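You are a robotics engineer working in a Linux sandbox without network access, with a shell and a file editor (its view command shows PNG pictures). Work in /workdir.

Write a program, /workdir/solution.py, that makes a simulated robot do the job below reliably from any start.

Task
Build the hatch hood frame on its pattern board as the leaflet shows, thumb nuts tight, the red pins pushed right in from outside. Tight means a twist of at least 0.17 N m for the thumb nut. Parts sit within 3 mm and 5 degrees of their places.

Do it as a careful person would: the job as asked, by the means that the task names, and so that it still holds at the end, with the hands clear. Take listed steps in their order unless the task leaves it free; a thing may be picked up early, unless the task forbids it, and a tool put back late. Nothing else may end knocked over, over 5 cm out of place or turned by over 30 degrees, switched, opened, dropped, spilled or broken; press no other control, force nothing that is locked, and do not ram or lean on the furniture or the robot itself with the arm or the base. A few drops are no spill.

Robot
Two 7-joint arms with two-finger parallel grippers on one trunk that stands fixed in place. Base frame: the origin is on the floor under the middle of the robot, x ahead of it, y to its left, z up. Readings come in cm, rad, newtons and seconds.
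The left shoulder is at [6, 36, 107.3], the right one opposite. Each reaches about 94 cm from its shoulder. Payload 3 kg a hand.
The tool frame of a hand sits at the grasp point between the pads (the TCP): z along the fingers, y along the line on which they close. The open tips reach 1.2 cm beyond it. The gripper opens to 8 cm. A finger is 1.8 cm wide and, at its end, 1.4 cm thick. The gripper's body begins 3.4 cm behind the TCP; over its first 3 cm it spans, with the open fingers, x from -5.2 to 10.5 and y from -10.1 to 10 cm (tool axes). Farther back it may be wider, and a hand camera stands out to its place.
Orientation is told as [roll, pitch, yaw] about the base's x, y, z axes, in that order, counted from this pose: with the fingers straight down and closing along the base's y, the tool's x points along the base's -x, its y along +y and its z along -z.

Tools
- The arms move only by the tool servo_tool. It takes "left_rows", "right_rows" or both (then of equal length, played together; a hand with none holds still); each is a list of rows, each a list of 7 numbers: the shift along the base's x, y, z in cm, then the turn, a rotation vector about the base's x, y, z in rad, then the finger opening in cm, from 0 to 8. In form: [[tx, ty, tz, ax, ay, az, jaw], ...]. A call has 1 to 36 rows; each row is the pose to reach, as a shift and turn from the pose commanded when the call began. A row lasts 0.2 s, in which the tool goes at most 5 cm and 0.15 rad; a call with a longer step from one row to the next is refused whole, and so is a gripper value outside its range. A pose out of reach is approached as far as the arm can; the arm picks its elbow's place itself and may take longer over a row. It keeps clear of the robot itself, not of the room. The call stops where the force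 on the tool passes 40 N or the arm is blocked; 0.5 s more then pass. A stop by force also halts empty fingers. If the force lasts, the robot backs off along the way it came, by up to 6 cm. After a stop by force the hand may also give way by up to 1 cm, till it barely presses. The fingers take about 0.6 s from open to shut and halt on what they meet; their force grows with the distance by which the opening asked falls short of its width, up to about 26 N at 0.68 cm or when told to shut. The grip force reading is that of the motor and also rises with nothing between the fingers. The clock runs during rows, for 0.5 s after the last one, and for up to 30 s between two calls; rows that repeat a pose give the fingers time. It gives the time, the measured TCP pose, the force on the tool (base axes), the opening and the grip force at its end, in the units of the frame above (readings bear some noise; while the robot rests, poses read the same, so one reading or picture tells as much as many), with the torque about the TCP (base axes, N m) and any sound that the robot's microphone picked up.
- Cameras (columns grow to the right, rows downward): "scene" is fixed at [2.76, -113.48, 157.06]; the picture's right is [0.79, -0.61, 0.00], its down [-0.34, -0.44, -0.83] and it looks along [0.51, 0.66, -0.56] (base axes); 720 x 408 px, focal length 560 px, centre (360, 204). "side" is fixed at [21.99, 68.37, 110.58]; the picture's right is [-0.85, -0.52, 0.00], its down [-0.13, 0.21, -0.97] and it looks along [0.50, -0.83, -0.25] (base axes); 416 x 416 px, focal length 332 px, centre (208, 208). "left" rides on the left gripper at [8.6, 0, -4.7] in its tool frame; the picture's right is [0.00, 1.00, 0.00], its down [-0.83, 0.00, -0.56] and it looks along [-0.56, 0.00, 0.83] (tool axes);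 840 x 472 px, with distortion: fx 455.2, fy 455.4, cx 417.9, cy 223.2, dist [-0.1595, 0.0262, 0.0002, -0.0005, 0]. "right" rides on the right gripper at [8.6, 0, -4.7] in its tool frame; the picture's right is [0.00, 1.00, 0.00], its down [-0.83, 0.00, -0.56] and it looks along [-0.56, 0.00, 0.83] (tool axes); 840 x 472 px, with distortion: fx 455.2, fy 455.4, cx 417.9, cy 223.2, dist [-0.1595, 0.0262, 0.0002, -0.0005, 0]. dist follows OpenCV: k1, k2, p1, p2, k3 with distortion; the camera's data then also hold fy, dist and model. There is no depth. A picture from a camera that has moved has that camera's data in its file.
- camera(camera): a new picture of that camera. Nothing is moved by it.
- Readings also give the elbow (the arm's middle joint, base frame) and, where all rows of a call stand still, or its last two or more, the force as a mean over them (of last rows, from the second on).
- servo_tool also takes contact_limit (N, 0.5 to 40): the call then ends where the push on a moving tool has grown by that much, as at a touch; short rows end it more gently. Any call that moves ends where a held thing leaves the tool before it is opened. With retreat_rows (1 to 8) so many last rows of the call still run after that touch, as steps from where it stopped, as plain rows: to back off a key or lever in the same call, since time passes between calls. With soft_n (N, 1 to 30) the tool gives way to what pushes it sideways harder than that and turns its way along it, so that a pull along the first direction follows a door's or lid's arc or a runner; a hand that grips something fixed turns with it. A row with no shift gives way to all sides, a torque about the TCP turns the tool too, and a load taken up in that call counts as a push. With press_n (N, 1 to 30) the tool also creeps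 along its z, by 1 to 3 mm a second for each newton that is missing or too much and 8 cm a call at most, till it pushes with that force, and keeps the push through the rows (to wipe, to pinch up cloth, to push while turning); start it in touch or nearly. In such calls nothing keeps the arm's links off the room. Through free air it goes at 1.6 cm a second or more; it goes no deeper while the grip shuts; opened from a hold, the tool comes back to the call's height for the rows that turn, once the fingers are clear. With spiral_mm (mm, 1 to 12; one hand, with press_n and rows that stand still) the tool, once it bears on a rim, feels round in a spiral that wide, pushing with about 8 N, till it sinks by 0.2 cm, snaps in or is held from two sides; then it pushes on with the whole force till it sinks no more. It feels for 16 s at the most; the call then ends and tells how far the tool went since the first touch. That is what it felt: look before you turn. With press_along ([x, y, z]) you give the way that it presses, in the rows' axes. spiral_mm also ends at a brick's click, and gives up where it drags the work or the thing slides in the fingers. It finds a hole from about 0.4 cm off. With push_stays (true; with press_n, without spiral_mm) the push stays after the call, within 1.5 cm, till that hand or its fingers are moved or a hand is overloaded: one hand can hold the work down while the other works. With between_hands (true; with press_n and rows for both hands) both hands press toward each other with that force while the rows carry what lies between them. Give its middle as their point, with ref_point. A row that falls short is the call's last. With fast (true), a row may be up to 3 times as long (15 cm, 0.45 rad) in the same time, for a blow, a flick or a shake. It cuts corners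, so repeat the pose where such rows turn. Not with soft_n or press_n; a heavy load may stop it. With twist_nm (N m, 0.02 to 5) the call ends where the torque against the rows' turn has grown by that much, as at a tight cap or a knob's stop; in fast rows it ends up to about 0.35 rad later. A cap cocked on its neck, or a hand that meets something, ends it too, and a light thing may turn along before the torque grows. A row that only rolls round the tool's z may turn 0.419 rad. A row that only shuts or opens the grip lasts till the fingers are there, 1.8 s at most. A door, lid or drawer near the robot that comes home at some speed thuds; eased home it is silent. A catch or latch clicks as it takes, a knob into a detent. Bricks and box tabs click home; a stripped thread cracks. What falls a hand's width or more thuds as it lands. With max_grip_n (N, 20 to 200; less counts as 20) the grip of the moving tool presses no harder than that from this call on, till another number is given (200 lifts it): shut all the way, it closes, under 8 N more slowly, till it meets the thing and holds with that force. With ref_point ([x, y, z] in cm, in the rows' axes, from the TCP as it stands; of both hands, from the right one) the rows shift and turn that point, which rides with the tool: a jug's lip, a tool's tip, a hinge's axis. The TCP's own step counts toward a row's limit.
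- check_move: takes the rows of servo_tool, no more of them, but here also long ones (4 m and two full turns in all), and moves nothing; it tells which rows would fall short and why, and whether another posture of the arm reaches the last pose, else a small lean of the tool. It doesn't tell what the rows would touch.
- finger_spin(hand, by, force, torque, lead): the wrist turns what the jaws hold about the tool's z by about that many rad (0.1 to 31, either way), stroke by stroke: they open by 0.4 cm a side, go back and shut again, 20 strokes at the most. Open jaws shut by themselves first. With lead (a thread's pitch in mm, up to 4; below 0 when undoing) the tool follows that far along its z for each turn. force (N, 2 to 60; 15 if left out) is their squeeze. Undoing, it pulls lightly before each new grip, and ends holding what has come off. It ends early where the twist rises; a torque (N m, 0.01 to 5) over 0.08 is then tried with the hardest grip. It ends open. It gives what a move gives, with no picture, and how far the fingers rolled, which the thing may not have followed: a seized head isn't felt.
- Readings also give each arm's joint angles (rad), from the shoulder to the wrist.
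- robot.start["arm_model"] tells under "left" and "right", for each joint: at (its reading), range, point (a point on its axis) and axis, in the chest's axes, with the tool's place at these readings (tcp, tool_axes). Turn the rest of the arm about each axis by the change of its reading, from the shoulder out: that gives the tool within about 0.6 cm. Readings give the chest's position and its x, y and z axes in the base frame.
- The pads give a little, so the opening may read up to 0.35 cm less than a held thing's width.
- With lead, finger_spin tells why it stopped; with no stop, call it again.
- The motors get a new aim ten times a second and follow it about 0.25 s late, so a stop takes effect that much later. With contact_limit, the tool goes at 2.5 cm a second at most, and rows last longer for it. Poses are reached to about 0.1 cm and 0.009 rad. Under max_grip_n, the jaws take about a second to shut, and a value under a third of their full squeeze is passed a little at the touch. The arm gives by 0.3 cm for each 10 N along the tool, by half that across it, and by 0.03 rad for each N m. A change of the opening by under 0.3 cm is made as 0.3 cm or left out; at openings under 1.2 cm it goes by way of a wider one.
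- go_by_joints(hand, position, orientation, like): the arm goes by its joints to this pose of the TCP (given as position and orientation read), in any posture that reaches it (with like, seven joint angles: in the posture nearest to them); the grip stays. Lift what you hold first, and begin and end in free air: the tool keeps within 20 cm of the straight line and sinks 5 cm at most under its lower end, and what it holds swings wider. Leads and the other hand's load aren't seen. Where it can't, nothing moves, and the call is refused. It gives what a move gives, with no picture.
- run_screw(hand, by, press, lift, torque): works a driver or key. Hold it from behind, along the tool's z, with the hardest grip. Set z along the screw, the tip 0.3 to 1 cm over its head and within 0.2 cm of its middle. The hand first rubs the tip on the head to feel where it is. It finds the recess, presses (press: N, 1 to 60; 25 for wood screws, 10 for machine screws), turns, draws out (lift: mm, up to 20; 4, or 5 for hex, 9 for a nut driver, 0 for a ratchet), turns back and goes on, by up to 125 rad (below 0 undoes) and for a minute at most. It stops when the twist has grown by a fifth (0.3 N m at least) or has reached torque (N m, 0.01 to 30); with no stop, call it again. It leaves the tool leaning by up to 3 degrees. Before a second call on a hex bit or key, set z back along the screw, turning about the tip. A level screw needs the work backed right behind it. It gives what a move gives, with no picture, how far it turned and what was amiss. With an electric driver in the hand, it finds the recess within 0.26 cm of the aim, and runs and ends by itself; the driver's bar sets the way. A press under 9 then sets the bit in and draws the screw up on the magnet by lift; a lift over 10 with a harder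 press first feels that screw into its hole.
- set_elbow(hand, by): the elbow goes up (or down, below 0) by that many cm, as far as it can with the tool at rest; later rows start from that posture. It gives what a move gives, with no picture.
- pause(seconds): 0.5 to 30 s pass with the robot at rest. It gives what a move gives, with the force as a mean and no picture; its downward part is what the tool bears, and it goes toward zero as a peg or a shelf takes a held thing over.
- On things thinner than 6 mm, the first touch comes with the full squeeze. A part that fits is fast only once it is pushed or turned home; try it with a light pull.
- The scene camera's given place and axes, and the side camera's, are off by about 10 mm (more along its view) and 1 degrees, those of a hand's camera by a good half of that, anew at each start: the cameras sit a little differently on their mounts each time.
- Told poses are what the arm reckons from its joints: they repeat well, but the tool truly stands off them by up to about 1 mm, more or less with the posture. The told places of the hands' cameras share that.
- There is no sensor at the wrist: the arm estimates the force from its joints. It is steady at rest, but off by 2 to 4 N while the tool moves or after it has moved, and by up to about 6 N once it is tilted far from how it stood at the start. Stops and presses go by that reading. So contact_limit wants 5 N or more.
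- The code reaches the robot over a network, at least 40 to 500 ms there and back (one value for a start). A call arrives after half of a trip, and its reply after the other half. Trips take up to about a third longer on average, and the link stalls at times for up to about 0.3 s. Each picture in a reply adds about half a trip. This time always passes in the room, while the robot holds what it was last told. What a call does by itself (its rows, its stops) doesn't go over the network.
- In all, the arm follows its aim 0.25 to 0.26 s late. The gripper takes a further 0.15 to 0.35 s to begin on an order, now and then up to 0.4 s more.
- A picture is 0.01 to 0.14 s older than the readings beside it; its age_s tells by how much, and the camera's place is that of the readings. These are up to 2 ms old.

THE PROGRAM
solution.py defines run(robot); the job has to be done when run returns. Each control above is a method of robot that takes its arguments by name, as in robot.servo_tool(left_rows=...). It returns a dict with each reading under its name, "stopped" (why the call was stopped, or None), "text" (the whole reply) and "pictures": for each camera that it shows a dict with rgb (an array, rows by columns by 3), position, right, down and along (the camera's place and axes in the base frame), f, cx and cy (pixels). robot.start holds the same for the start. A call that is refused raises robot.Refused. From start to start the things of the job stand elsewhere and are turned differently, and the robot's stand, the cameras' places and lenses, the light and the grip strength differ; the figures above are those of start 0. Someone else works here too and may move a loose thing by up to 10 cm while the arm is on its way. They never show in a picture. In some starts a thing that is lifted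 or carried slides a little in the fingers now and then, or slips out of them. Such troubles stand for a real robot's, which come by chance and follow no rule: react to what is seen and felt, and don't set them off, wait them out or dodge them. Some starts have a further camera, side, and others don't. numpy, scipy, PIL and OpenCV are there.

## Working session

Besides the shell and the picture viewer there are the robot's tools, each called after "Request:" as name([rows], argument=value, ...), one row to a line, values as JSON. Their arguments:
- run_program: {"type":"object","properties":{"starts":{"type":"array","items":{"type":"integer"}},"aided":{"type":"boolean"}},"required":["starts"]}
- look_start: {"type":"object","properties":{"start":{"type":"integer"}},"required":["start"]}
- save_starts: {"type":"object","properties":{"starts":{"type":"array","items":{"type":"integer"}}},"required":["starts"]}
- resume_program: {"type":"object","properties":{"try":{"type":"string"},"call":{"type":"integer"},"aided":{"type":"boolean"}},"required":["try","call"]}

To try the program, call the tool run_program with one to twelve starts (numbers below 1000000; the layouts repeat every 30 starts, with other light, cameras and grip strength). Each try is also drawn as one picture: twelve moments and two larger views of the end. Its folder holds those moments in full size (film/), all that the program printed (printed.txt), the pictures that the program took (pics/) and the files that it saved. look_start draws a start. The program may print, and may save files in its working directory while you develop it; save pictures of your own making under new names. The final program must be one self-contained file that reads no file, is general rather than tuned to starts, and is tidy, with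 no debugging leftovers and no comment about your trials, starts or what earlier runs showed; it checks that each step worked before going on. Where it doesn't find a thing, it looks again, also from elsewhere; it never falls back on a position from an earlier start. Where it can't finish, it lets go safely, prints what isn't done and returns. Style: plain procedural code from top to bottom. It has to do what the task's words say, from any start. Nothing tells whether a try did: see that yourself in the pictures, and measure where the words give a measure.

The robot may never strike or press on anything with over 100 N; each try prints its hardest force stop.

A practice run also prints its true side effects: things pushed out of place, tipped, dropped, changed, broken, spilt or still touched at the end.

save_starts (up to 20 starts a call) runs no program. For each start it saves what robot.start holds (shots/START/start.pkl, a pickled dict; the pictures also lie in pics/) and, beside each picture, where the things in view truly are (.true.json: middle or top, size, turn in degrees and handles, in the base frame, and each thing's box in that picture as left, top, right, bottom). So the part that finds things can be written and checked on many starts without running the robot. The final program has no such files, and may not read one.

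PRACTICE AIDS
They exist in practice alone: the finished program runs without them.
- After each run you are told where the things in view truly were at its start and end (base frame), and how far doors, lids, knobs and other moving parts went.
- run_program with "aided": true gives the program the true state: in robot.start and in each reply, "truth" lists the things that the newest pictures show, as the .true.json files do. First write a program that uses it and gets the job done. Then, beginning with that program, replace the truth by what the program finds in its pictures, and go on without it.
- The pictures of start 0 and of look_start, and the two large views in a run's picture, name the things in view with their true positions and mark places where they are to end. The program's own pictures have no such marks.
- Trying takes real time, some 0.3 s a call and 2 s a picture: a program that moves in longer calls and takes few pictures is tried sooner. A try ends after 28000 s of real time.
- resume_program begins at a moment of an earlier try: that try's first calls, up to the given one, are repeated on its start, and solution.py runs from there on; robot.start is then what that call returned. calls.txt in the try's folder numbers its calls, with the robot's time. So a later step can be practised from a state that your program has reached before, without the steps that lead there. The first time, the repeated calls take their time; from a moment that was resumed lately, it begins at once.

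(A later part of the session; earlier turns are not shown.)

```bash
cd /workdir && cat -n src/1_shapes.py
```

```text
     1	"""Builds the hatch hood frame: pads, deck mounts, thumb nuts, bows, pins and battens.
     2	
     3	Parts are found and measured by fitting their edges in the pictures of the hand cameras.
     4	Lengths are in cm, angles in rad, and poses are 4 x 4 matrices in the base frame.
     5	"""
     6	import itertools
     7	
     8	import cv2
     9	import numpy as np
    10	from numpy import pi
    11	from numpy.linalg import inv, norm
    12	from scipy.optimize import least_squares
    13	from scipy.spatial import KDTree
    14	from scipy.spatial.transform import Rotation
    15	
    16	X, Y, Z = np.eye(3)
    17	HANDS = ("right", "left")
    18	OTHER = {"right": "left", "left": "right"}
    19	
    20	
    21	# ---------------------------------------------------------------- poses
    22	
    23	def unit(v):
    24	    return v / np.sqrt((v * v).sum(-1, keepdims=True) + 1e-18)
    25	
    26	
    27	def cross(a, b):
    28	    """As np.cross, but quicker."""
    29	    a, b = np.asarray(a).T, np.asarray(b).T
    30	    return np.array([a[1] * b[2] - a[2] * b[1], a[2] * b[0] - a[0] * b[2], a[0] * b[1] - a[1] * b[0]]).T
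    31	
    32	
    33	def rigid(shift=(0, 0, 0), turn=(0, 0, 0)):
    34	    pose = np.eye(4)
    35	    pose[:3, :3] = cv2.Rodrigues(np.array(turn, float))[0]
    36	    pose[:3, 3] = shift
    37	    return pose
    38	
    39	
    40	def flat(x, y, z, yaw=0.0):
    41	    return rigid((x, y, z), (0, 0, yaw))
    42	
    43	
    44	def frame(origin, z_axis, y_hint=None):
    45	    """The pose at origin with this z axis and its y axis nearest to the hint."""
    46	    z = unit(np.array(z_axis, float))
    47	    if y_hint is None:
    48	        y_hint = Y if abs(z[1]) < 0.9 else X
    49	    x = unit(cross(y_hint, z))
    50	    pose = np.eye(4)
    51	    pose[:3] = np.array([x, cross(z, x), z, origin]).T
    52	    return pose
    53	
    54	
    55	def shifted(pose, shift):
    56	    return rigid(shift) @ pose
    57	
    58	
    59	def turned(pose, turn, about):
    60	    return rigid(about) @ rigid(turn=turn) @ rigid(-np.asarray(about)) @ pose
    61	
    62	
    63	def transform(pose, points):
    64	    return np.asarray(points, float) @ pose[:3, :3].T + pose[:3, 3]
    65	
    66	
    67	def turn_between(start, end):
    68	    return Rotation.from_matrix(end[:3, :3] @ start[:3, :3].T).as_rotvec()
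    69	
    70	
    71	def between_poses(a, b, share):
    72	    return shifted(turned(a, share * turn_between(a, b), a[:3, 3]), share * (b[:3, 3] - a[:3, 3]))
    73	
    74	
    75	def distance(a, b):
    76	    return norm(a[:3, 3] - b[:3, 3])
    77	
    78	
    79	def tilt_of(pose):
    80	    return np.arccos(np.clip(pose[2, 2], -1, 1))
    81	
    82	
    83	def yaw_of(pose):
    84	    return np.arctan2(pose[1, 0], pose[0, 0])
    85	
    86	
    87	def wrap(angle):
    88	    return (angle + pi) % (2 * pi) - pi
    89	
    90	
    91	# ---------------------------------------------------------------- shapes
    92	# A shape holds edge samples (point, tangent, the normals of both faces, and a signed radius
    93	# where the edge is the contour of a rod) and solids (pose, half sizes, round or not).
    94	
    95	def shape(edges=(), solids=()):
    96	    return {"edges": np.vstack([np.zeros((0, 13)), *edges]), "solids": list(solids)}
    97	
    98	
    99	def join(*shapes):
   100	    return shape([s["edges"] for s in shapes], [solid for s in shapes for solid in s["solids"]])
   101	
   102	
   103	def placed(pose, body):
   104	    edges = body["edges"].copy()
   105	    edges[:, :12] = (edges[:, :12].reshape(-1, 3) @ pose[:3, :3].T).reshape(-1, 12)
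   106	    edges[:, :3] += pose[:3, 3]
   107	    return shape([edges], [(pose @ at, half, is_round) for at, half, is_round in body["solids"]])
   108	
   109	
   110	def segment(a, b, face, other_face, radius=0.0):
   111	    a, b = np.array(a, float), np.array(b, float)
   112	    length = norm(b - a)
   113	    count = int(max(1, min(length / 0.14, 12), length / 0.4))
   114	    points = a + np.outer((np.arange(count) + 0.5) / count, b - a)
   115	    return np.c_[points, np.tile(np.r_[unit(b - a), face, other_face, radius], (count, 1))]
   116	
   117	
   118	def circle(centre, axis, radius, walled=False):
   119	    at = frame(centre, axis)
   120	    angles = np.linspace(0, 2 * pi, int(max(24, 30 * radius)), endpoint=False)
   121	    radial = np.outer(np.cos(angles), at[:3, 0]) + np.outer(np.sin(angles), at[:3, 1])
   122	    face = np.tile(at[:3, 2], (len(angles), 1))
   123	    return np.c_[at[:3, 3] + radius * radial, cross(face, radial), face,
   124	                 radial if walled else face, 0 * angles]
   125	
   126	
   127	def prism_edges(corners, z0, z1):
   128	    corners = np.array(corners, float)
   129	    following = np.roll(corners, -1, axis=0)
   130	    sides = unit(cross(np.c_[following - corners, np.zeros(len(corners))], Z))
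   131	    edges = []
   132	    for k, (a, b) in enumerate(zip(corners, following)):
   133	        edges += [segment([*a, z0], [*a, z1], sides[k - 1], sides[k]),
   134	                  segment([*a, z1], [*b, z1], sides[k], Z),
   135	                  segment([*a, z0], [*b, z0], sides[k], -Z)]
   136	    return edges
   137	
   138	
   139	def box_solid(xs, ys, zs):
   140	    low, high = np.sort([xs, ys, zs], axis=1).T
   141	    return rigid((low + high) / 2), (high - low) / 2, False
   142	
   143	
   144	def rod_solid(a, b, radius):
   145	    a, b = np.array(a, float), np.array(b, float)
   146	    return frame((a + b) / 2, b - a), np.array([radius, radius, norm(b - a) / 2]), True
   147	
   148	
   149	def box(xs, ys, zs):
   150	    (x0, x1), (y0, y1) = sorted(xs), sorted(ys)
   151	    return shape(prism_edges([(x0, y0), (x1, y0), (x1, y1), (x0, y1)], *zs), [box_solid(xs, ys, zs)])
   152	
   153	
   154	def rod(a, b, radius, caps=(False, True)):
   155	    axis = np.subtract(b, a)
   156	    edges = [segment(a, b, Z, Z, side * radius) for side in (1, -1)]
   157	    edges += [circle(end, side * axis, radius, walled=True)
   158	              for end, side, shown in zip((a, b), (-1, 1), caps) if shown]
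   159	    return shape(edges, [rod_solid(a, b, radius)])
   160	
   161	
   162	def hole(centre, axis, radius):
   163	    return shape([circle(centre, axis, radius)])
   164	
   165	
   166	def surface_points(body, step=0.45):
   167	    """Points all over the solids of a shape, to keep the arms away from."""
   168	    clouds = []
   169	    for at, half, is_round in body["solids"]:
   170	        spacing = max(step, np.sort(half)[1] / 16)
   171	        grid = np.stack(np.meshgrid(*[np.linspace(-1, 1, int(2 * h / spacing) + 2) for h in half]), -1)
   172	        grid = grid[np.abs(grid).max(-1) == 1]
   173	        if is_round:
   174	            grid[:, :2] = unit(grid[:, :2]) * np.abs(grid[:, :2]).max(1, keepdims=True)
   175	        clouds.append(transform(at, grid * half))
   176	    return np.vstack(clouds)
   177	
   178	
   179	# ---------------------------------------------------------------- the kit
   180	
   181	SIGNS = (1, -1)
   182	CORNERS = list(itertools.product(SIGNS, SIGNS))
   183	BOARD_THICKNESS, PAD_THICKNESS, PLATE_THICKNESS = 1.2, 1.2, 0.5
   184	STUD_X, STUD_Y, STUD_HEIGHT = 5.8, 13.0, 3.0
   185	FORK_OFFSET, FORK_HALF_WIDTH, PIN_HEIGHT = 5.2, 0.94, 2.2
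   186	BOW_HEIGHT, PEG_SPACING = 15.0, 5.5
   187	NUT_HEIGHT, PIN_LENGTH, PIN_RADIUS = 2.0, 2.38, 0.74
   188	
   189	
   190	def board_shape():
   191	    pieces = [box((-13.5, 13.5), (-17, 17), (-BOARD_THICKNESS, 0))]
   192	    for grow in (-0.06, 0.06):
   193	        line = [(sx * 8.19 + (1.48 + grow) * np.cos(a), sy * 7.98 + (1.48 + grow) * np.sin(a), 0)
   194	                for k, (sx, sy) in enumerate([(1, 1), (-1, 1), (-1, -1), (1, -1)])
   195	                for a in np.linspace(k * pi / 2, (k + 1) * pi / 2, 5)]
   196	        pieces.append(shape([segment(line[k - 1], line[k], Z, Z) for k in range(len(line))]))
   197	    for sx, sy in CORNERS:
   198	        x, y = sx * STUD_X, sy * STUD_Y
   199	        pieces += [hole((sx * 12.2, sy * 9.0, 0.02), Z, 0.39), rod((x, y, 0), (x, y, STUD_HEIGHT), 0.26)]
   200	    return join(*pieces)
   201	
   202	
   203	def pad_shape():
   204	    top = PAD_THICKNESS
   205	    return join(box((-13.2, 13.2), (-1.8, 1.8), (0, top)),
   206	                *[hole((s * STUD_X, 0, z), face, 0.345) for s in SIGNS for z, face in ((top, Z), (0, -Z))],
   207	                *[rod((s * 8.3, 0, top), (s * 8.3, 0, 1.9), 0.25) for s in SIGNS])
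   208	
   209	
   210	def mount_shape():
   211	    """The origin lies under the stud hole, and x points to the fork."""
   212	    top, fork = PLATE_THICKNESS, FORK_OFFSET
   213	    pieces = [box((-1.4, 6.8), (-1.4, 1.4), (0, top))]
   214	    pieces += [hole((x, 0, z), face, 0.345) for x in (0, 2.5) for z, face in ((top, Z), (0, -Z))]
   215	    for s in SIGNS:
   216	        pieces += [box((fork - 1.36, fork + 1.36), (s * 0.47, s * FORK_HALF_WIDTH), (top, 3.28)),
   217	                   box((fork + s * 1.06, fork + s * 1.36), (-0.47, 0.47), (top, 1.6)),
   218	                   hole((fork, s * FORK_HALF_WIDTH, PIN_HEIGHT), s * Y, 0.36),
   219	                   hole((fork, s * 0.47, PIN_HEIGHT), -s * Y, 0.36)]
   220	    return join(*pieces)
   221	
   222	
   223	def nut_shape():
   224	    collar, bore = 0.65, NUT_HEIGHT - 0.1
   225	    knob = rod((0, 0, collar), (0, 0, NUT_HEIGHT), 1.17, caps=(True, True))
   226	    return join(shape([knob["edges"]], [rod_solid((0, 0, collar), (0, 0, bore), 1.17)]),
   227	                rod((0, 0, 0), (0, 0, collar), 0.755, caps=(True, False)),
   228	                hole((0, 0, NUT_HEIGHT), Z, 0.42), hole((0, 0, bore), Z, 0.32), hole((0, 0, 0), -Z, 0.34))
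   229	
   230	
   231	def bow_shape():
   232	    """The origin lies midway between the feet, and y runs from foot to foot."""
   233	    bend, top = 5.0, BOW_HEIGHT
   234	    pieces = [rod((0, bend - STUD_Y, top), (0, STUD_Y - bend, top), 1.09, caps=(False, False))]
   235	    for s in SIGNS:
   236	        y = s * STUD_Y
   237	        arc = [(0, y - s * bend * (1 - np.cos(a)), top - bend * (1 - np.sin(a))) for a in np.linspace(0, pi / 2, 11)]
   238	        line = [(0, y, 6.4)] + arc
   239	        pieces += [rod(a, b, 1.09, caps=(False, False)) for a, b in zip(line, line[1:])]
   240	        pieces += [rod((0, y, 3.85), (0, y, 6.35), 1.39), box((-1, 1), (y - 0.4, y + 0.4), (0, 3.2)),
   241	                   hole((0, y + 0.4, 1.7), Y, 0.36), hole((0, y - 0.4, 1.7), -Y, 0.36)]
   242	    pieces += [rod((0, k * PEG_SPACING, top + 1.1), (0, k * PEG_SPACING, top + 2.55), 0.27) for k in (-1, 0, 1)]
   243	    return join(*pieces)
   244	
   245	
   246	def pin_shape():
   247	    """The origin lies on the face of the collar, and x points to the tip."""
   248	    octagon = [(0.8 * np.cos(a), 0.8 * np.sin(a)) for a in np.arange(0.5, 8) * pi / 4]
   249	    along_x = frame((0, 0, 0), X, Z)
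   250	    pieces = [rod((0, 0, 0), (PIN_LENGTH, 0, 0), 0.3, caps=(False, False)), hole((PIN_LENGTH + 0.05, 0, 0), X, 0.13),
   251	              rod((-1.0, 0, 0), (-0.31, 0, 0), 0.545, caps=(False, False))]
   252	    for back, front in ((-0.31, 0.0), (-2.55, -1.0)):
   253	        solid = rod_solid((0, 0, back), (0, 0, front), PIN_RADIUS - 0.02)
   254	        pieces.append(placed(along_x, shape(prism_edges(octagon, back, front), [solid])))
   255	    return join(*pieces)
   256	
   257	
   258	def batten_shape():
   259	    return join(box((-12.8, 12.8), (-1, 1), (0, 1.05)), *[hole((s * 11, 0, 1.05), Z, 0.395) for s in SIGNS])
   260	
   261	
   262	def rack_shape():
   263	    pieces = [box((-15.0, 15.0), (-5.66, 5.66), (0, 0.8))]
   264	    for sx, sy in CORNERS:
   265	        xs, ys, zs = sx * np.array([11.9, 12.45, 13.55, 14.1]), sy * np.array([1.89, 2.45, 4.75, 5.31]), (0.8, 2.6)
   266	        walls = [box_solid(*sides, zs) for k in (0, 2) for sides in ((xs[k:k + 2], ys[::3]), (xs[::3], ys[k:k + 2]))]
   267	        pieces += [shape([box(xs[::3], ys[::3], zs)["edges"]], walls), hole((sx * 6.0, sy * 4.46, 0.82), Z, 0.39)]
   268	    return join(*pieces)
   269	
   270	
   271	def weight_shape():
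   272	    """The red weight, which is no part of the job."""
   273	    return join(rod((0, 0, 0), (0, 0, 1.4), 3.7, caps=(True, True)), rod((0, 0, 1.4), (0, 0, 3.8), 1.1), rod((0, 0, 3.8), (0, 0, 5.4), 1.5))
   274	
   275	
   276	def leaflet_shape():
   277	    """The leaning leaflet, from its lower edge."""
   278	    return placed(rigid(turn=0.53 * Y), box((0, 0.6), (-21.2, 21.2), (0, 31.5)))
   279	
   280	
   281	SHAPES = {"board": board_shape(), "pad": pad_shape(), "mount": mount_shape(), "nut": nut_shape(),
   282	          "bow": bow_shape(), "pin": pin_shape(), "batten": batten_shape(), "rack": rack_shape(), "weight": weight_shape(),
   283	          "leaflet": leaflet_shape(), "unseen": join(*[box((-20, 20), (s * 28, s * 55), (0, 19)) for s in SIGNS])}
   284	CLOUDS = {kind: surface_points(body) for kind, body in SHAPES.items()}
   285	MIDDLES = {kind: cloud.mean(0) for kind, cloud in CLOUDS.items()}
   286	RADII = {kind: norm(cloud - MIDDLES[kind], axis=1).max() for kind, cloud in CLOUDS.items()}
   287	
   288	
   289	def solids_of(kind, pose):
   290	    return [(pose @ at, half, is_round) for at, half, is_round in SHAPES[kind]["solids"]]
   291	
   292	
   293	def middle_of(kind, pose):
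   294	    return transform(pose, MIDDLES[kind])
```

```bash
cd /workdir && cat -n src/2_vision.py; cat -n src/3_arms.py
```

```text
     1	
     2	
     3	# ---------------------------------------------------------------- edges in pictures
     4	# A view holds a picture, its lens, the camera's pose ("eye"), the solids of the robot that may
     5	# hide things ("arms"), and perhaps a mask of the pixels that are to be heeded ("open").
     6	
     7	def make_view(picture):
     8	    axes = Rotation.from_matrix(np.column_stack([picture[k] for k in ("right", "down", "along")]))
     9	    told = rigid(picture["position"], axes.as_rotvec())
    10	    return {"image": picture["rgb"], "told": told, "eye": told, "arms": [], "open": None,
    11	            "focal": np.array([picture["f"], picture.get("fy", picture["f"])]),
    12	            "centre": np.array([picture["cx"], picture["cy"]]),
    13	            "dist": np.array(picture.get("dist", np.zeros(5)), float)}
    14	
    15	
    16	def smoothed(view):
    17	    return cv2.GaussianBlur(view["image"].astype(np.float32), (0, 0), 0.7)
    18	
    19	
    20	def project(view, points):
    21	    """Pixels of points that are given in the camera's frame."""
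    22	    depth = np.maximum(points[..., 2], 0.5)
    23	    x, y = np.clip(points[..., 0] / depth, -3, 3), np.clip(points[..., 1] / depth, -3, 3)
    24	    k1, k2, p1, p2, k3 = view["dist"]
    25	    r = x * x + y * y
    26	    gain = 1 + r * (k1 + r * (k2 + r * k3))
    27	    bent = np.stack([x * gain + 2 * p1 * x * y + p2 * (r + 2 * x * x),
    28	                     y * gain + 2 * p2 * x * y + p1 * (r + 2 * y * y)], -1)
    29	    return bent * view["focal"] + view["centre"]
    30	
    31	
    32	def in_picture(view, points, border=4):
    33	    pixels = project(view, points)
    34	    size = np.array(view["image"].shape[1::-1])
    35	    return (points[..., 2] > 1) & (pixels > border).all(-1) & (pixels < size - border).all(-1)
    36	
    37	
    38	def sample(image, pixels):
    39	    pixels = pixels.astype(np.float32)
    40	    return cv2.remap(image, pixels[..., 0], pixels[..., 1], cv2.INTER_CUBIC, borderMode=cv2.BORDER_REPLICATE)
    41	
    42	
    43	def heeded(view, pixels):
    44	    return 1.0 if view["open"] is None else sample(view["open"], pixels)
    45	
    46	
    47	def hidden(points, eye, solids, grow):
    48	    """Which points have one of the solids between them and the eye."""
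    49	    result = np.zeros(len(points), bool)
    50	    if not solids or not len(points):
    51	        return result
    52	    sight = unit(points - eye)
    53	    for at, half, is_round in solids:
    54	        middle = at[:3, 3] - eye
    55	        near = np.flatnonzero(~result & (middle @ middle - (sight @ middle) ** 2 < (norm(half) + 0.3) ** 2))
    56	        if not len(near):
    57	            continue
    58	        start = (points[near] - at[:3, 3]) @ at[:3, :3]
    59	        way = (eye - points[near]) @ at[:3, :3] + 1e-9
    60	        limits = np.array([(s * (half + grow) - start) / way for s in SIGNS])
    61	        enter, leave = limits.min(0).max(1), limits.max(0).min(1)
    62	        if is_round:
    63	            a, b = (way[:, :2] ** 2).sum(1), (start[:, :2] * way[:, :2]).sum(1)
    64	            root = np.sqrt(np.maximum(b * b - a * ((start[:, :2] ** 2).sum(1) - (half[0] + grow) ** 2), 0))
    65	            enter, leave = np.maximum(enter, (-b - root) / a), np.minimum(leave, (-b + root) / a)
    66	        result[near] = np.maximum(enter, 0.03 / norm(way, axis=1) * (grow > 0)) < np.minimum(leave, 1)
    67	    return result
    68	
    69	
    70	def outline(body, eye):
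    71	    """Points and tangents of the edges that a shape shows to an eye in its own frame."""
    72	    edges = body["edges"]
    73	    points, tangents, radius = edges[:, :3].copy(), edges[:, 3:6], edges[:, 12:]
    74	    sight = eye - points
    75	    facing = ((sight * edges[:, 6:9]).sum(1) > 0) | ((sight * edges[:, 9:12]).sum(1) > 0) | (radius[:, 0] != 0)
    76	    across = sight - tangents * (sight * tangents).sum(1, keepdims=True)
    77	    ratio = np.minimum(np.abs(radius) / np.maximum(norm(across, axis=1, keepdims=True), 1e-6), 1)
    78	    points += np.abs(radius) * ratio * unit(across) + radius * np.sqrt(1 - ratio ** 2) * cross(tangents, unit(across))
    79	    facing &= norm(across, axis=1) > 0.15 * norm(sight, axis=1)
    80	    points, tangents = points[facing], tangents[facing]
    81	    free = ~hidden(points, eye, body["solids"], -0.03)
    82	    return points[free], tangents[free]
    83	
    84	
    85	def visible_edges(view, body, pose, blockers):
    86	    """The outline of a shape, in its own frame, without what the picture misses or other things hide."""
    87	    to_camera = inv(view["eye"]) @ pose
    88	    points, tangents = outline(body, inv(to_camera)[:3, 3])
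    89	    seen = transform(to_camera, points)
    90	    keep = np.flatnonzero(in_picture(view, seen) & (heeded(view, project(view, seen)[None]) > 0.5) if len(seen) else [])
    91	    world, eye = transform(pose, points[keep]), view["eye"][:3, 3]
    92	    keep = keep[~(hidden(world, eye, view["arms"], 0.08) | hidden(world, eye, blockers, -0.08))]
    93	    keep = keep[np.linspace(0, len(keep) - 1, min(len(keep), 700)).astype(int)]
    94	    return points[keep], tangents[keep]
    95	
    96	
    97	def edge_candidates(view, points, tangents, reach):
    98	    """Across each expected edge: the normal in the picture, and the offset and strength of the edges there."""
    99	    pixels = project(view, points)
   100	    along = unit(project(view, points + 0.01 * tangents) - pixels)
   101	    normal = along[:, ::-1] * (-1, 1)
   102	    steps = np.arange(-reach - 1, reach + 2.0)
   103	    line = pixels[:, None] + steps[:, None] * normal[:, None]
   104	    image = smoothed(view)
   105	    gradients = (cv2.Scharr(image, -1, dx, 1 - dx, scale=1 / 96) for dx in (1, 0))
   106	    gx, gy = (sum(sample(g, line + k * along[:, None]) for k in (-1.5, 0, 1.5)) for g in gradients)
   107	    across, lengthwise = (((gx * d[:, :1, None] + gy * d[:, 1:, None]) ** 2).mean(2) for d in (normal, along))
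   108	    strength = np.maximum(across - 3 * lengthwise, 0) / (across + lengthwise + 9) * heeded(view, line)
   109	    before, here, after = (np.log(across[:, k:k + len(steps) - 2] + 1e-3) for k in range(3))
   110	    peak = (here >= before) & (here > after)
   111	    offsets = steps[1:-1] + peak * 0.5 * (before - after) / np.minimum(before - 2 * here + after, -1e-6)
   112	    return normal, offsets, strength[:, 1:-1] * peak
   113	
   114	
   115	def settle(x, jacobian, offsets, strength, widths):
   116	    """Draws the parameters to the nearest edges, ever more narrowly. Returns them and each point's match."""
   117	    rows = np.arange(len(offsets))
   118	    for width in widths:
   119	        misses = offsets - (jacobian @ x)[:, None]
   120	        weights = strength / (1 + (misses / width) ** 2) ** 2
   121	        best = weights.argmax(1)
   122	        weighted = jacobian.T * weights[rows, best] / (2.0 + width ** 2)
   123	        x = np.linalg.solve(weighted @ jacobian + np.eye(len(x)), weighted @ offsets[rows, best])
   124	    return x, (strength * np.exp(-0.5 * ((offsets - (jacobian @ x)[:, None]) / 1.1) ** 2)).max(1)
   125	
   126	
   127	def promising_starts(jacobian, offsets, strength, reach):
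   128	    """Among random parameters, a few distinct ones that put the outline near many edges."""
   129	    trials = np.random.default_rng(0).normal(size=(2500, jacobian.shape[1]))
   130	    nearness = cv2.GaussianBlur(cv2.dilate(strength.astype(np.float32), np.ones((1, 1 + 2 * (reach // 12 + 1)))), (5, 1), 0)
   131	    nearness = np.pad(nearness, ((0, 0), (1, 1)))
   132	    rows = np.arange(0, len(offsets), 1 + len(offsets) // 500)
   133	    shifts = trials @ jacobian[rows].T + offsets[rows, reach]
   134	    columns = np.clip(np.rint(shifts - 2 * offsets[rows, reach]).astype(int) + reach + 1, 0, 2 * reach + 2)
   135	    starts = []
   136	    for k in np.argsort(-nearness[rows, columns].sum(1))[:80]:
   137	        if len(starts) < 8 and all(np.abs(shifts[k] - shifts[j]).mean() > 0.08 * reach for j in starts):
   138	            starts.append(k)
   139	    return list(trials[starts])
   140	
   141	
   142	def fit(body, views, place, spread, blockers=()):
   143	    """Finds the parameters that lay a shape's outline on the edges in the views.
   144	
   145	    place(parameters) gives the shape's pose as each view has it; the parameters are expected
   146	    within about spread of zero. Also returns the share of the outline that met an edge, and
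   147	    the number of outline points in sight.
   148	    """
   149	    spread = np.array(spread, float)
   150	    x, match = np.zeros(len(spread)), np.zeros(0)
   151	    for stage in range(3):
   152	        def to_cameras(at):
   153	            return [inv(view["eye"]) @ pose for view, pose in zip(views, place(at * spread))]
   154	
   155	        poses, nudged = to_cameras(x), [to_cameras(x + 0.01 * e) for e in np.eye(len(x))]
   156	        seen = []
   157	        for k, view in enumerate(views):
   158	            points, tangents = visible_edges(view, body, view["eye"] @ poses[k], blockers)
   159	            if len(points) >= 5:
   160	                here = transform(poses[k], points)
   161	                flow = [project(view, transform(other[k], points)) - project(view, here) for other in nudged]
   162	                seen.append((view, here, tangents @ poses[k][:3, :3].T, np.stack(flow, -1) / 0.01))
   163	        if not seen:
   164	            return x * spread, 0.0, 0
   165	        typical = np.median(np.concatenate([norm(flow, axis=(1, 2)) for *_, flow in seen]))
   166	        reach = int(np.clip(2.2 * typical, 5, (60, 9, 5)[stage]))
   167	        found = [edge_candidates(view, points, tangents, reach) for view, points, tangents, _ in seen]
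   168	        jacobian = np.vstack([np.einsum("ni,nik->nk", f[0], s[3]) for f, s in zip(found, seen)])
   169	        offsets, strength = (np.vstack([f[k] for f in found]) for k in (1, 2))
   170	        offsets += (jacobian @ x)[:, None]
   171	        fine = [2.0, 1.5, 1.2, 1.0, 1.0]
   172	        results = [settle(x, jacobian, offsets, strength, fine)]
   173	        if stage < 2:
   174	            results.append(settle(x, jacobian, offsets, strength, [*np.geomspace(reach, 2.5, 7), *fine]))
   175	        if stage == 0 and reach > 5:
   176	            results += [settle(start, jacobian, offsets, strength, [2 + reach / 10, 2.5, *fine])
   177	                        for start in promising_starts(jacobian, offsets, strength, reach)]
   178	        x, match = max(results, key=lambda r: r[1].sum() - 0.3 * r[0] @ r[0])
   179	    return x * spread, float(match.mean()), len(match)
   180	
   181	
   182	def fit_pose(body, views, guess, spread, blockers=(), axes=np.eye(4)):
   183	    """Refines a pose by shifts along, and turns about, axes that are given in the shape's own frame."""
   184	    free = np.flatnonzero(spread)
   185	
   186	    def pose_for(values):
   187	        change = np.zeros(6)
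   188	        change[free] = values
   189	        return guess @ axes @ rigid(change[:3], change[3:]) @ inv(axes)
   190	
   191	    values, quality, count = fit(body, views, lambda v: [pose_for(v)] * len(views), np.array(spread)[free], blockers)
   192	    return pose_for(values), quality, count
   193	
   194	
   195	# ---------------------------------------------------------------- searching the bench
   196	
   197	def edge_map(views, area, height, scale):
   198	    """The edges that the views agree on at one height, seen from above, by their doubled angle."""
   199	    xs, ys = (np.arange(low + 1.5 / scale, high, 4 / scale) for low, high in area)
   200	    grid = np.stack(np.meshgrid(xs, ys, [height], indexing="ij"), -1)[:, :, 0]
   201	    total = np.zeros((4 * len(xs), 4 * len(ys), 3), np.float32)
   202	    for view in views:
   203	        points = transform(inv(view["eye"]), grid)
   204	        usable = in_picture(view, points)
   205	        usable[usable] = ~hidden(grid[usable], view["eye"][:3, 3], view["arms"], 0.3)
   206	        j, i, columns, rows = cv2.boundingRect(usable.astype(np.uint8))
   207	        if min(columns, rows) > 2:
   208	            coarse = np.dstack([project(view, points), usable * np.minimum(1, (40 / norm(points, axis=2)) ** 3)])
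   209	            fine = cv2.resize(coarse[i:i + rows, j:j + columns].astype(np.float32), None, fx=4, fy=4)
   210	            weight = cv2.erode(fine[..., 2], np.ones((5, 5)), borderValue=0) * heeded(view, fine[..., :2])
   211	            image = sample(smoothed(view), fine[..., :2])
   212	            gx, gy = (cv2.Scharr(image, -1, dx, 1 - dx, scale=1 / 32) for dx in (0, 1))
   213	            xx, yy, xy = (cv2.transform(a * b, np.ones((1, 3)) / 3) for a, b in ((gx, gx), (gy, gy), (gx, gy)))
   214	            scaled = weight / (xx + yy + 60)
   215	            total[4 * i:4 * (i + rows), 4 * j:4 * (j + columns)] += np.dstack([(xx - yy) * scaled, 2 * xy * scaled, weight])
   216	    return total[..., :2] / np.maximum(total[..., 2:], 0.5)
   217	
   218	
   219	def search(body, views, area, base, yaws, count, scale=7):
   220	    """The likeliest poses of a shape that rests at height base, with their scores."""
   221	    points, tangents = outline(body, 1000 * Z)
   222	    levels = np.round(points[:, 2], 1)
   223	    common = [z for z in np.unique(levels) if np.mean(levels == z) > 0.15]
   224	    maps = {z: edge_map(views, area, base + z, scale) for z in common}
   225	    half = int(norm(points[:, :2], axis=1).max() * scale) + 2
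   226	    best, which = -np.inf, 0
   227	    for number, yaw in enumerate(yaws):
   228	        score = 0
   229	        for z in common:
   230	            cells = np.rint(transform(flat(0, 0, 0, yaw), points[levels == z])[:, :2] * scale).astype(int) + half
   231	            doubled = 2 * (np.arctan2(tangents[levels == z, 1], tangents[levels == z, 0]) + yaw + pi / 2)
   232	            for k, wave in enumerate((np.cos, np.sin)):
   233	                kernel = np.zeros((2 * half + 1, 2 * half + 1), np.float32)
   234	                np.add.at(kernel, tuple(cells.T), wave(doubled))
   235	                score = score + cv2.filter2D(maps[z][..., k], -1, kernel, borderType=cv2.BORDER_CONSTANT)
   236	        score /= np.isin(levels, common).sum()
   237	        best, which = np.maximum(best, score), np.where(score > best, number, which)
   238	    found = []
   239	    for _ in range(count):
   240	        i, j = np.unravel_index(best.argmax(), best.shape)
   241	        found.append((flat(area[0][0] + i / scale, area[1][0] + j / scale, base, yaws[which[i, j]]), float(best[i, j])))
   242	        cv2.circle(best, (int(j), int(i)), int(1.2 * scale), -1, -1)
   243	    return found
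   244	
   245	
   246	def edge_volume(views, area, heights, scale):
   247	    """For each of eight directions, from 0 to 4, how clear an edge the views show at or next to each height and place."""
   248	    doubled = np.arange(8) * pi / 4
   249	    layers = []
   250	    for height in heights:
   251	        strength = edge_map(views, area, height, scale) @ np.float32([np.cos(doubled), np.sin(doubled)])
   252	        layers.append(cv2.dilate(np.clip(6 * strength, 0, 4).astype(np.uint8), np.ones((3, 3)))[::2, ::2])
   253	    return np.ascontiguousarray(np.transpose(layers, (3, 0, 1, 2)))
   254	
   255	
   256	def search_tilted(body, views, area, levels, tilts, yaws, scale):
   257	    """For each tilt, the likeliest poses of a shape whose lowest point lies between two levels, with their scores."""
   258	    cell, rise, cloud = 2 / scale, 2.8 / scale, surface_points(body)
   259	    middle = cloud.mean(0)
   260	    rim = int(norm(cloud - middle, axis=1).max() / cell) + 2
   261	    tallest = max(np.ptp(cloud @ tilt[2, :3]) for tilt in tilts)
   262	    volume = edge_volume(views, area, np.arange(levels[0], levels[1] + tallest + 3 * rise, rise), scale)
   263	    size = (int((levels[1] - levels[0]) / rise) + 1, *volume.shape[2:])
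   264	    volume = np.pad(volume, ((0, 0), (0, 0), (rim, rim), (rim, rim)))
   265	    found = []
   266	    for tilt in tilts:
   267	        lying = shifted(tilt, -transform(tilt, middle) * (1, 1, 0) - transform(tilt, cloud)[:, 2].min() * Z)
   268	        points, tangents = outline(body, 1000 * lying[2, :3])
   269	        chosen = np.linspace(0, len(points) - 1, 60).astype(int)
   270	        points, tangents = transform(lying, points[chosen]), tangents[chosen] @ lying[:3, :3].T
   271	        for sector in np.array_split(yaws, 4):
   272	            scores = np.zeros((len(sector), *size), np.uint8)
   273	            for yaw, score in zip(sector, scores):
   274	                cells = np.rint(transform(flat(0, 0, 0, yaw), points) / (cell, cell, rise)).astype(int) + (rim, rim, 0)
   275	                directions = np.rint((np.arctan2(tangents[:, 1], tangents[:, 0]) + yaw + pi / 2) * 8 / pi).astype(int) % 8
   276	                for direction, (i, j, k) in zip(directions.tolist(), cells.clip(0).tolist()):
   277	                    score += volume[direction, k:k + size[0], i:i + size[1], j:j + size[2]]
   278	            best = scores.max((0, 1))
   279	            for _ in range(2):
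   280	                i, j = np.unravel_index(best.argmax(), best.shape)
   281	                number, k = np.unravel_index(scores[..., i, j].argmax(), scores.shape[:2])
   282	                at = flat(area[0][0] + i * cell, area[1][0] + j * cell, levels[0] + k * rise, sector[number])
   283	                found.append((int(best[i, j]), at @ lying))
   284	                cv2.circle(best, (int(j), int(i)), int(2.5 / cell), 0, -1)
   285	    return found
     1	
     2	
     3	# ---------------------------------------------------------------- the arms
     4	
     5	MIRRORED = {"right": 1, "left": -1}
     6	SHOULDERS = {"right": np.array([6.0, -36.0, 107.3]), "left": np.array([6.0, 36.0, 107.3])}
     7	UPPER_ARM, FOREARM, FOREARM_KINK, WRIST_BACK, WRIST_OFFSET = 32.66, 39.28, 0.212, 20.7, 8.8
     8	LONGEST_SPAN = 71.4
     9	ROLL_MIDDLE, ROLL_RANGE = {"right": 0.785, "left": -0.785}, 2.86
    10	FINGERS_DOWN = rigid(turn=pi * Y)
    11	CAMERA = frame((8.6, 0, -4.75), (-0.5624, 0, 0.8269)) @ flat(0, 0, 0, pi / 2)
    12	CAMERA_SOLIDS = [rod_solid((2.8, 0, -9.3), (8.6, 0, -6.9), 0.7), (CAMERA @ rigid(-1.05 * Z), np.array([1.5, 1.45, 1.15]), False)]
    13	HAND_SOLIDS = {hand: [box_solid((-2.2, 2.2), (-10.1, 10.1), (-6.5, -3.4)), box_solid((-3.2, 3.2), (-10.2, 10.2), (-10.8, -6.5)),
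    14	                      box_solid((-5.2, -2.2), (-1.7, 1.7), (-8.1, -4.5)), box_solid((-1, 1), (0, 13 * side), (-11.3, -9.5)),
    15	                      box_solid((-2.5, 2.5), (0, -8.8 * side), (-15.5, -10.8)), rod_solid((0, 0, -10.8), (0, 0, -16), 4.5)]
    16	               for hand, side in MIRRORED.items()}
    17	
    18	
    19	def hand_pose(position, yaw=0.0, lean=(0, 0, 0)):
    20	    """A hand that points down with this yaw, and is then leaned by a turn about a level axis."""
    21	    return rigid(position, lean) @ flat(0, 0, 0, yaw) @ FINGERS_DOWN
    22	
    23	
    24	def posture(hand, pose):
    25	    """How the arm stands with its forearm untwisted: elbow, wrist frame, span of the arm, roll of the hand, bend of the wrist."""
    26	    shoulder, fingers = SHOULDERS[hand], pose[:3, 2]
    27	    to_flange = pose[:3, 3] - WRIST_BACK * fingers - shoulder
    28	    out = unit(to_flange - fingers * (to_flange @ fingers))
    29	    wrist = shoulder + to_flange - WRIST_OFFSET * out
    30	    span, line = norm(wrist - shoulder), unit(wrist - shoulder)
    31	    along = max(-UPPER_ARM, min((span ** 2 + UPPER_ARM ** 2 - FOREARM ** 2) / (2 * span), UPPER_ARM))
    32	    elbow = shoulder + along * line - np.sqrt(UPPER_ARM ** 2 - along ** 2) * unit(fingers - line * (fingers @ line))
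    33	    roll = ROLL_MIDDLE[hand] + wrap(np.arctan2(-out @ pose[:3, 1], -out @ pose[:3, 0]) - ROLL_MIDDLE[hand])
    34	    bend = np.arctan2((wrist - elbow) @ out, (wrist - elbow) @ fingers) - FOREARM_KINK
    35	    return elbow, frame(wrist, fingers, cross(out, fingers)), span, roll, bend
    36	
    37	
    38	def reachable(hand, pose, spare=0.0):
    39	    _, wrist, span, roll, bend = posture(hand, pose)
    40	    return (26 < span < LONGEST_SPAN - spare and abs(roll - ROLL_MIDDLE[hand]) < ROLL_RANGE - 0.2 - 0.2 * spare
    41	            and bend > -0.3 and abs(wrist[2, 1]) < 0.88 - 0.1 * spare and wrist[2, 0] > -0.9 and pose[2, 2] < -0.35)
    42	
    43	
    44	def crampedness(hand, pose):
    45	    """Grows to 1 as the upper arm comes upright, where its joints are apt to spin."""
    46	    return np.clip((15 - norm((posture(hand, pose)[0] - SHOULDERS[hand])[:2])) / 6, 0, 1)
    47	
    48	
    49	def grown(solids, by):
    50	    return [(at, half + by, is_round) for at, half, is_round in solids]
    51	
    52	
    53	def finger_solids(opening):
    54	    return [box_solid((-width, width), (s * opening / 2, s * (opening / 2 + thickness)), zs) for s in SIGNS
    55	            for width, thickness, zs in ((0.9, 1.4, (-0.5, 1.2)), (1.0, 2.0, (-1.8, -0.5)), (1.05, 2.6, (-3.4, -1.8)))]
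    56	
    57	
    58	def arm_solids(hand, pose):
    59	    """The solids from the gripper's body up to the elbow."""
    60	    elbow, wrist, *_ = posture(hand, pose)
    61	    centre, side, back = wrist[:3, 3], MIRRORED[hand] * wrist[:3, 1], unit(elbow - wrist[:3, 3])
    62	    housing = box_solid((-13.2, 0), (-4.6, 4.6), (-8.2, 5.1))
    63	    return [(pose @ at, half, is_round) for at, half, is_round in HAND_SOLIDS[hand] + CAMERA_SOLIDS] + [
    64	        (wrist @ housing[0], *housing[1:]), rod_solid(centre - 5.6 * side, centre + 12.5 * side, 5.4),
    65	        rod_solid(centre + 8.5 * side, centre + 5 * side + 20 * back, 4.2), rod_solid(centre + 14 * back, elbow, 6.5)]
    66	
    67	
    68	def gap(solids, points, limit=3.0):
    69	    """The least distance from the points to the solids, if under the limit; below zero for a point inside."""
    70	    centres = np.array([at[:3, 3] for at, _, _ in solids])
    71	    radii = np.array([norm(half) for _, half, _ in solids]) + limit
    72	    if len(points):
    73	        points = points[cv2.inRange(points[None], (centres - radii[:, None]).min(0), (centres + radii[:, None]).max(0))[0] > 0]
    74	    near = (points ** 2).sum(1) - 2 * centres @ points.T < (radii ** 2 - (centres ** 2).sum(1))[:, None]
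    75	    for (at, half, is_round), mask in zip(solids, near):
    76	        if mask.any():
    77	            local = np.abs((points[mask] - at[:3, 3]) @ at[:3, :3])
    78	            if is_round:
    79	                local[:, 0], local[:, 1] = np.hypot(local[:, 0], local[:, 1]), -9
    80	            beyond = local - half
    81	            limit = min(limit, (norm(np.maximum(beyond, 0), axis=1) + np.minimum(beyond.max(1), 0)).min())
    82	    return limit
    83	
    84	
    85	def lowest(solids):
    86	    return min(at[2, 3] - (np.hypot(*at[2, :2]) * half[0] + abs(at[2, 2]) * half[2] if is_round else np.abs(at[2, :3]) @ half)
    87	               for at, half, is_round in solids)
    88	
    89	
    90	def yaw_and_lean(hand, pose):
    91	    """The arguments of hand_pose for this pose, with the yaw counted within the range of the wrist."""
    92	    axis = cross(-Z, pose[:3, 2])
    93	    lean = unit(axis) * np.arctan2(norm(axis), -pose[2, 2])
    94	    yaw = yaw_of(rigid(turn=-lean) @ pose @ FINGERS_DOWN)
    95	    x, y, _ = pose[:3, 3] - SHOULDERS[hand]
    96	    expected = np.arctan2(y, x) + posture(hand, pose)[3]
    97	    return expected + wrap(yaw - expected), lean
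    98	
    99	
   100	def between(hand, start, end, step, turn):
   101	    """Poses from start, which is left out, to end, at most step and turn apart."""
   102	    (yaw0, lean0), (yaw1, lean1) = yaw_and_lean(hand, start), yaw_and_lean(hand, end)
   103	    count = int(max(distance(start, end) / step, (abs(yaw1 - yaw0) + norm(lean1 - lean0)) / turn)) + 1
   104	    return [hand_pose(start[:3, 3] + t * (end[:3, 3] - start[:3, 3]), yaw0 + t * (yaw1 - yaw0), lean0 + t * (lean1 - lean0))
   105	            for t in np.arange(1, count + 1) / count]
```

```bash
cd /workdir && cat -n src/4_moves.py
```

```text
     1	
     2	
     3	# ---------------------------------------------------------------- moving
     4	
     5	rig = {}  # the robot, its latest readings, and for each hand its pose, its opening, its load and its camera's true place
     6	
     7	
     8	class Trouble(Exception):
     9	    """A step did not work."""
    10	
    11	
    12	def reading(hand, name):
    13	    return np.array(rig["readings"][f"{hand}_{name}"], float)
    14	
    15	
    16	def read_pose(hand):
    17	    turn = Rotation.from_euler("xyz", reading(hand, "orientation")).as_rotvec()
    18	    return rigid(reading(hand, "position"), turn) @ FINGERS_DOWN
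    19	
    20	
    21	def tool(hand):
    22	    return rig["pose"][hand]
    23	
    24	
    25	def command(name, **arguments):
    26	    try:
    27	        reply = getattr(rig["robot"], name)(**arguments)
    28	    except rig["robot"].Refused as refusal:
    29	        raise Trouble(f"the robot refused a move ({refusal})") from refusal
    30	    rig["readings"].update(reply)
    31	    return reply
    32	
    33	
    34	def catch_up(hand):
    35	    """Takes the measured pose for the commanded one if they have drifted apart, as they do when the hand gives way at a stop."""
    36	    if distance(read_pose(hand), tool(hand)) > 0.25:
    37	        rig["pose"][hand] = read_pose(hand)
    38	
    39	
    40	def play(hand, poses, **options):
    41	    """Runs the hand through the poses, a row for each. Returns whether it was stopped.
    42	
    43	    Rows count from the pose last commanded, which is the measured one only after a stop.
    44	    """
    45	    for k in range(0, len(poses), 36):
    46	        start, batch = tool(hand), poses[k:k + 36]
    47	        rows = [[*(pose[:3, 3] - start[:3, 3]), *turn_between(start, pose), rig["opening"][hand]] for pose in batch]
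    48	        reply = command("servo_tool", **{f"{hand}_rows": np.round(rows, 4).tolist()}, **options)
    49	        if reply["stopped"] or "out of reach" in reply["text"]:
    50	            rig["pose"][hand] = read_pose(hand)
    51	            return True
    52	        rig["pose"][hand] = batch[-1]
    53	    return False
    54	
    55	
    56	def move(hand, *targets, step=3.0, turn=0.12, **options):
    57	    """Straight moves from target to target."""
    58	    poses = [tool(hand)]
    59	    for target in targets:
    60	        if not np.allclose(poses[-1], target):
    61	            poses += between(hand, poses[-1], target, step, turn)
    62	    return play(hand, poses[1:] + poses[-1:], **options)
    63	
    64	
    65	def set_fingers(hand, opening, **options):
    66	    rig["opening"][hand] = opening
    67	    play(hand, [tool(hand)] * 3, **options)
    68	    return float(reading(hand, "finger_gap"))
    69	
    70	
    71	# ---------------------------------------------------------------- keeping clear
    72	
    73	things = []  # what stands on the bench: kind, pose, and whether it has been built in
    74	bench = {}  # the height of the top, and the board
    75	
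    76	
    77	def robot_solids(hand, pose, opening):
    78	    return [(pose @ at, half, is_round) for at, half, is_round in finger_solids(opening)] + arm_solids(hand, pose)
    79	
    80	
    81	def clouds(left_out=None):
    82	    """Points on all things but one."""
    83	    return np.vstack([transform(thing["pose"], CLOUDS[thing["kind"]]) for thing in things if thing is not left_out])
    84	
    85	
    86	def round_arm(hand, pose, opening, loaded):
    87	    """Points well round an arm, also where it will lower its load."""
    88	    return np.vstack([surface_points(shape(solids=grown(robot_solids(hand, shifted(pose, -down * Z), opening), 4.0)), 2.5)
    89	                      for down in ((0, 4) if loaded else (0,))])
    90	
    91	
    92	def obstacles(hand, left_out=None):
    93	    other = OTHER[hand]
    94	    return np.vstack([clouds(left_out), round_arm(other, tool(other), rig["opening"][other], rig["held"][other])])
    95	
    96	
    97	def room(hand, pose, opening, points, load=()):
    98	    """The room that is left round the arm, beyond a margin that grows from the fingers to the elbow."""
    99	    solids = robot_solids(hand, pose, opening)
   100	    groups = [(solids[:6], 0.05), (solids[6:-4], 0.35), (solids[-4:], 1.3)]
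   101	    if load:
   102	        groups.append(([(pose @ at, half, is_round) for at, half, is_round in load], 0.0))
   103	    return min(min(gap(group, points), lowest(group) - bench["top"]) - margin for group, margin in groups)
   104	
   105	
   106	def within_reach(hand, pose):
   107	    """The pose, drawn toward the shoulder as far as the arm needs."""
   108	    inward = unit((SHOULDERS[hand] - pose[:3, 3]) * (1, 1, 0))
   109	    return shifted(pose, inward * 1.2 * max(0.0, posture(hand, pose)[2] - LONGEST_SPAN + 0.5))
   110	
   111	
   112	def route(hand, start, goal, opening, points, load=(), fussy=True, low=False):
   113	    """The corners of a free way from start to goal, or None.
   114	
   115	    If fussy, it is the best one for length and room. If low, it keeps near the bench, so that a dropped load won't roll far.
   116	    """
   117	    ends = [(pose, room(hand, pose, opening, points, load)) for pose in (start, goal)]
   118	    known = {}
   119	
   120	    def tightness(pose):
   121	        key = pose.round(3).tobytes()
   122	        if key not in known:
   123	            left = room(hand, pose, opening, points, load) if reachable(hand, pose, -0.6) else -np.inf
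   124	            needed = min(0.3, *(min(there, 0.2) - 0.2 + 0.03 * distance(pose, end) for end, there in ends))
   125	            height, safe_height = pose[2, 3] - bench["top"], min(8.0, *(0.5 * distance(pose, end) for end, _ in ends))
   126	            cost = max(0.0, 1.2 - left) ** 2 + 0.02 * (2 * height if low else max(0.0, safe_height - height))
   127	            known[key] = np.inf if left < needed else cost + 0.05 * crampedness(hand, pose)
   128	        return known[key]
   129	
   130	    def cost_of(way, limit):
   131	        cost = 0.04 * sum(map(distance, way, way[1:]))
   132	        for a, b in zip(way, way[1:]):
   133	            for pose in between(hand, a, b, 1.5, 0.12) if cost < limit and not np.allclose(a, b) else ():
   134	                cost += tightness(pose) if cost < limit else 0
   135	        return cost
   136	
   137	    def at_height(pose, height):
   138	        return within_reach(hand, shifted(pose, (height - pose[2, 3]) * Z))
   139	
   140	    def exits(pose):
   141	        sideways = [shifted(pose, 7 * side) for side in (-X, X, -Y, Y)]
   142	        return [pose, *sorted(sideways, key=lambda out: cost_of([pose, out, at_height(out, out[2, 3] + 12)], np.inf))[:2]]
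   143	
   144	    ways, (bottom, top) = [[start, goal]], sorted((start[2, 3], goal[2, 3]))
   145	    for first, last, lift in itertools.product(exits(start), exits(goal), (0, 1.5, 3, 5, 7.5, 11, 15, 19, 24)):
   146	        if top + lift < bench["top"] + 42:
   147	            ways.append([start, first, at_height(first, top + lift), at_height(last, top + lift), last, goal])
   148	    line = between(hand, start, goal, 1.5, 0.12)
   149	    for share, lift in itertools.product((0.2, 0.35, 0.5, 0.65, 0.8), (0, 1.3, 2.5) if low else ()):
   150	        foot = at_height(line[int(share * len(line))], bottom + lift)
   151	        ways += [[start, at_height(start, bottom + lift), foot, *steep, goal] for steep in ([], [at_height(foot, top)])]
   152	    least, best = np.inf, None
   153	    for way in sorted(ways, key=lambda way: sum(map(distance, way, way[1:]))):
   154	        cost = cost_of(way, least)
   155	        if cost < least:
   156	            least, best = cost - 0.2 if fussy else 0, way[1:]
   157	    return best
   158	
   159	
   160	def follow_route(hand, goal):
   161	    """If no way leads on from where it is, the hand first goes back along the way that it came."""
   162	    catch_up(hand)
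   163	    held = rig["held"][hand]
   164	    load, points = solids_of(held["kind"], held["in_hand"]) if held else (), obstacles(hand, held)
   165	    opening = float(reading(hand, "finger_gap")) if held else rig["opening"][hand]
   166	    back = []
   167	    for start in (tool(hand), *rig["trail"][hand][::-1]):
   168	        if back and any(room(hand, pose, opening, points, load) < -0.2 for pose in between(hand, back[-1], start, 1.5, 0.12)):
   169	            break
   170	        back.append(start)
   171	        corners = route(hand, start, goal, opening, points, load, low=bool(held) and held["kind"] == "nut")
   172	        if corners is not None:
   173	            rig["trail"][hand] = (start, *corners)
   174	            if move(hand, *back, *corners, step=2.0 if held else 3.5) or distance(read_pose(hand), goal) > 1:
   175	                raise Trouble(f"the {hand} hand was stopped on its way")
   176	            return
   177	    raise Trouble(f"there is no free way for the {hand} hand")
   178	
   179	
   180	def travel(hand, goal):
   181	    """Takes the hand, with what it holds, to the goal by a free way.
   182	
   183	    The clearances are reckoned with the elbow up and the upper arm not spun round, so both are put right if they have drifted.
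   184	    """
   185	    follow_route(hand, goal)
   186	    if abs(reading(hand, "joint angles")[0]) > 1.7:
   187	        follow_route(hand, hand_pose((48, 1.4 * SHOULDERS[hand][1], bench["top"] + 38)))
   188	        command("go_by_joints", hand=hand, like=[0, 0, 0, 2, 0, 1.1, 0],
   189	                **{name: reading(hand, name).tolist() for name in ("position", "orientation")})
   190	        rig["pose"][hand] = read_pose(hand)
   191	        follow_route(hand, goal)
   192	    if norm(reading(hand, "elbow") - posture(hand, goal)[0]) > 7:
   193	        command("set_elbow", hand=hand, by=30)
   194	
   195	
   196	def parking_pose(hand):
   197	    return hand_pose((60, 1.6 * SHOULDERS[hand][1], bench["top"] + 25))
   198	
   199	
   200	def park(hand):
   201	    if distance(tool(hand), parking_pose(hand)) > 1:
   202	        travel(hand, parking_pose(hand))
```

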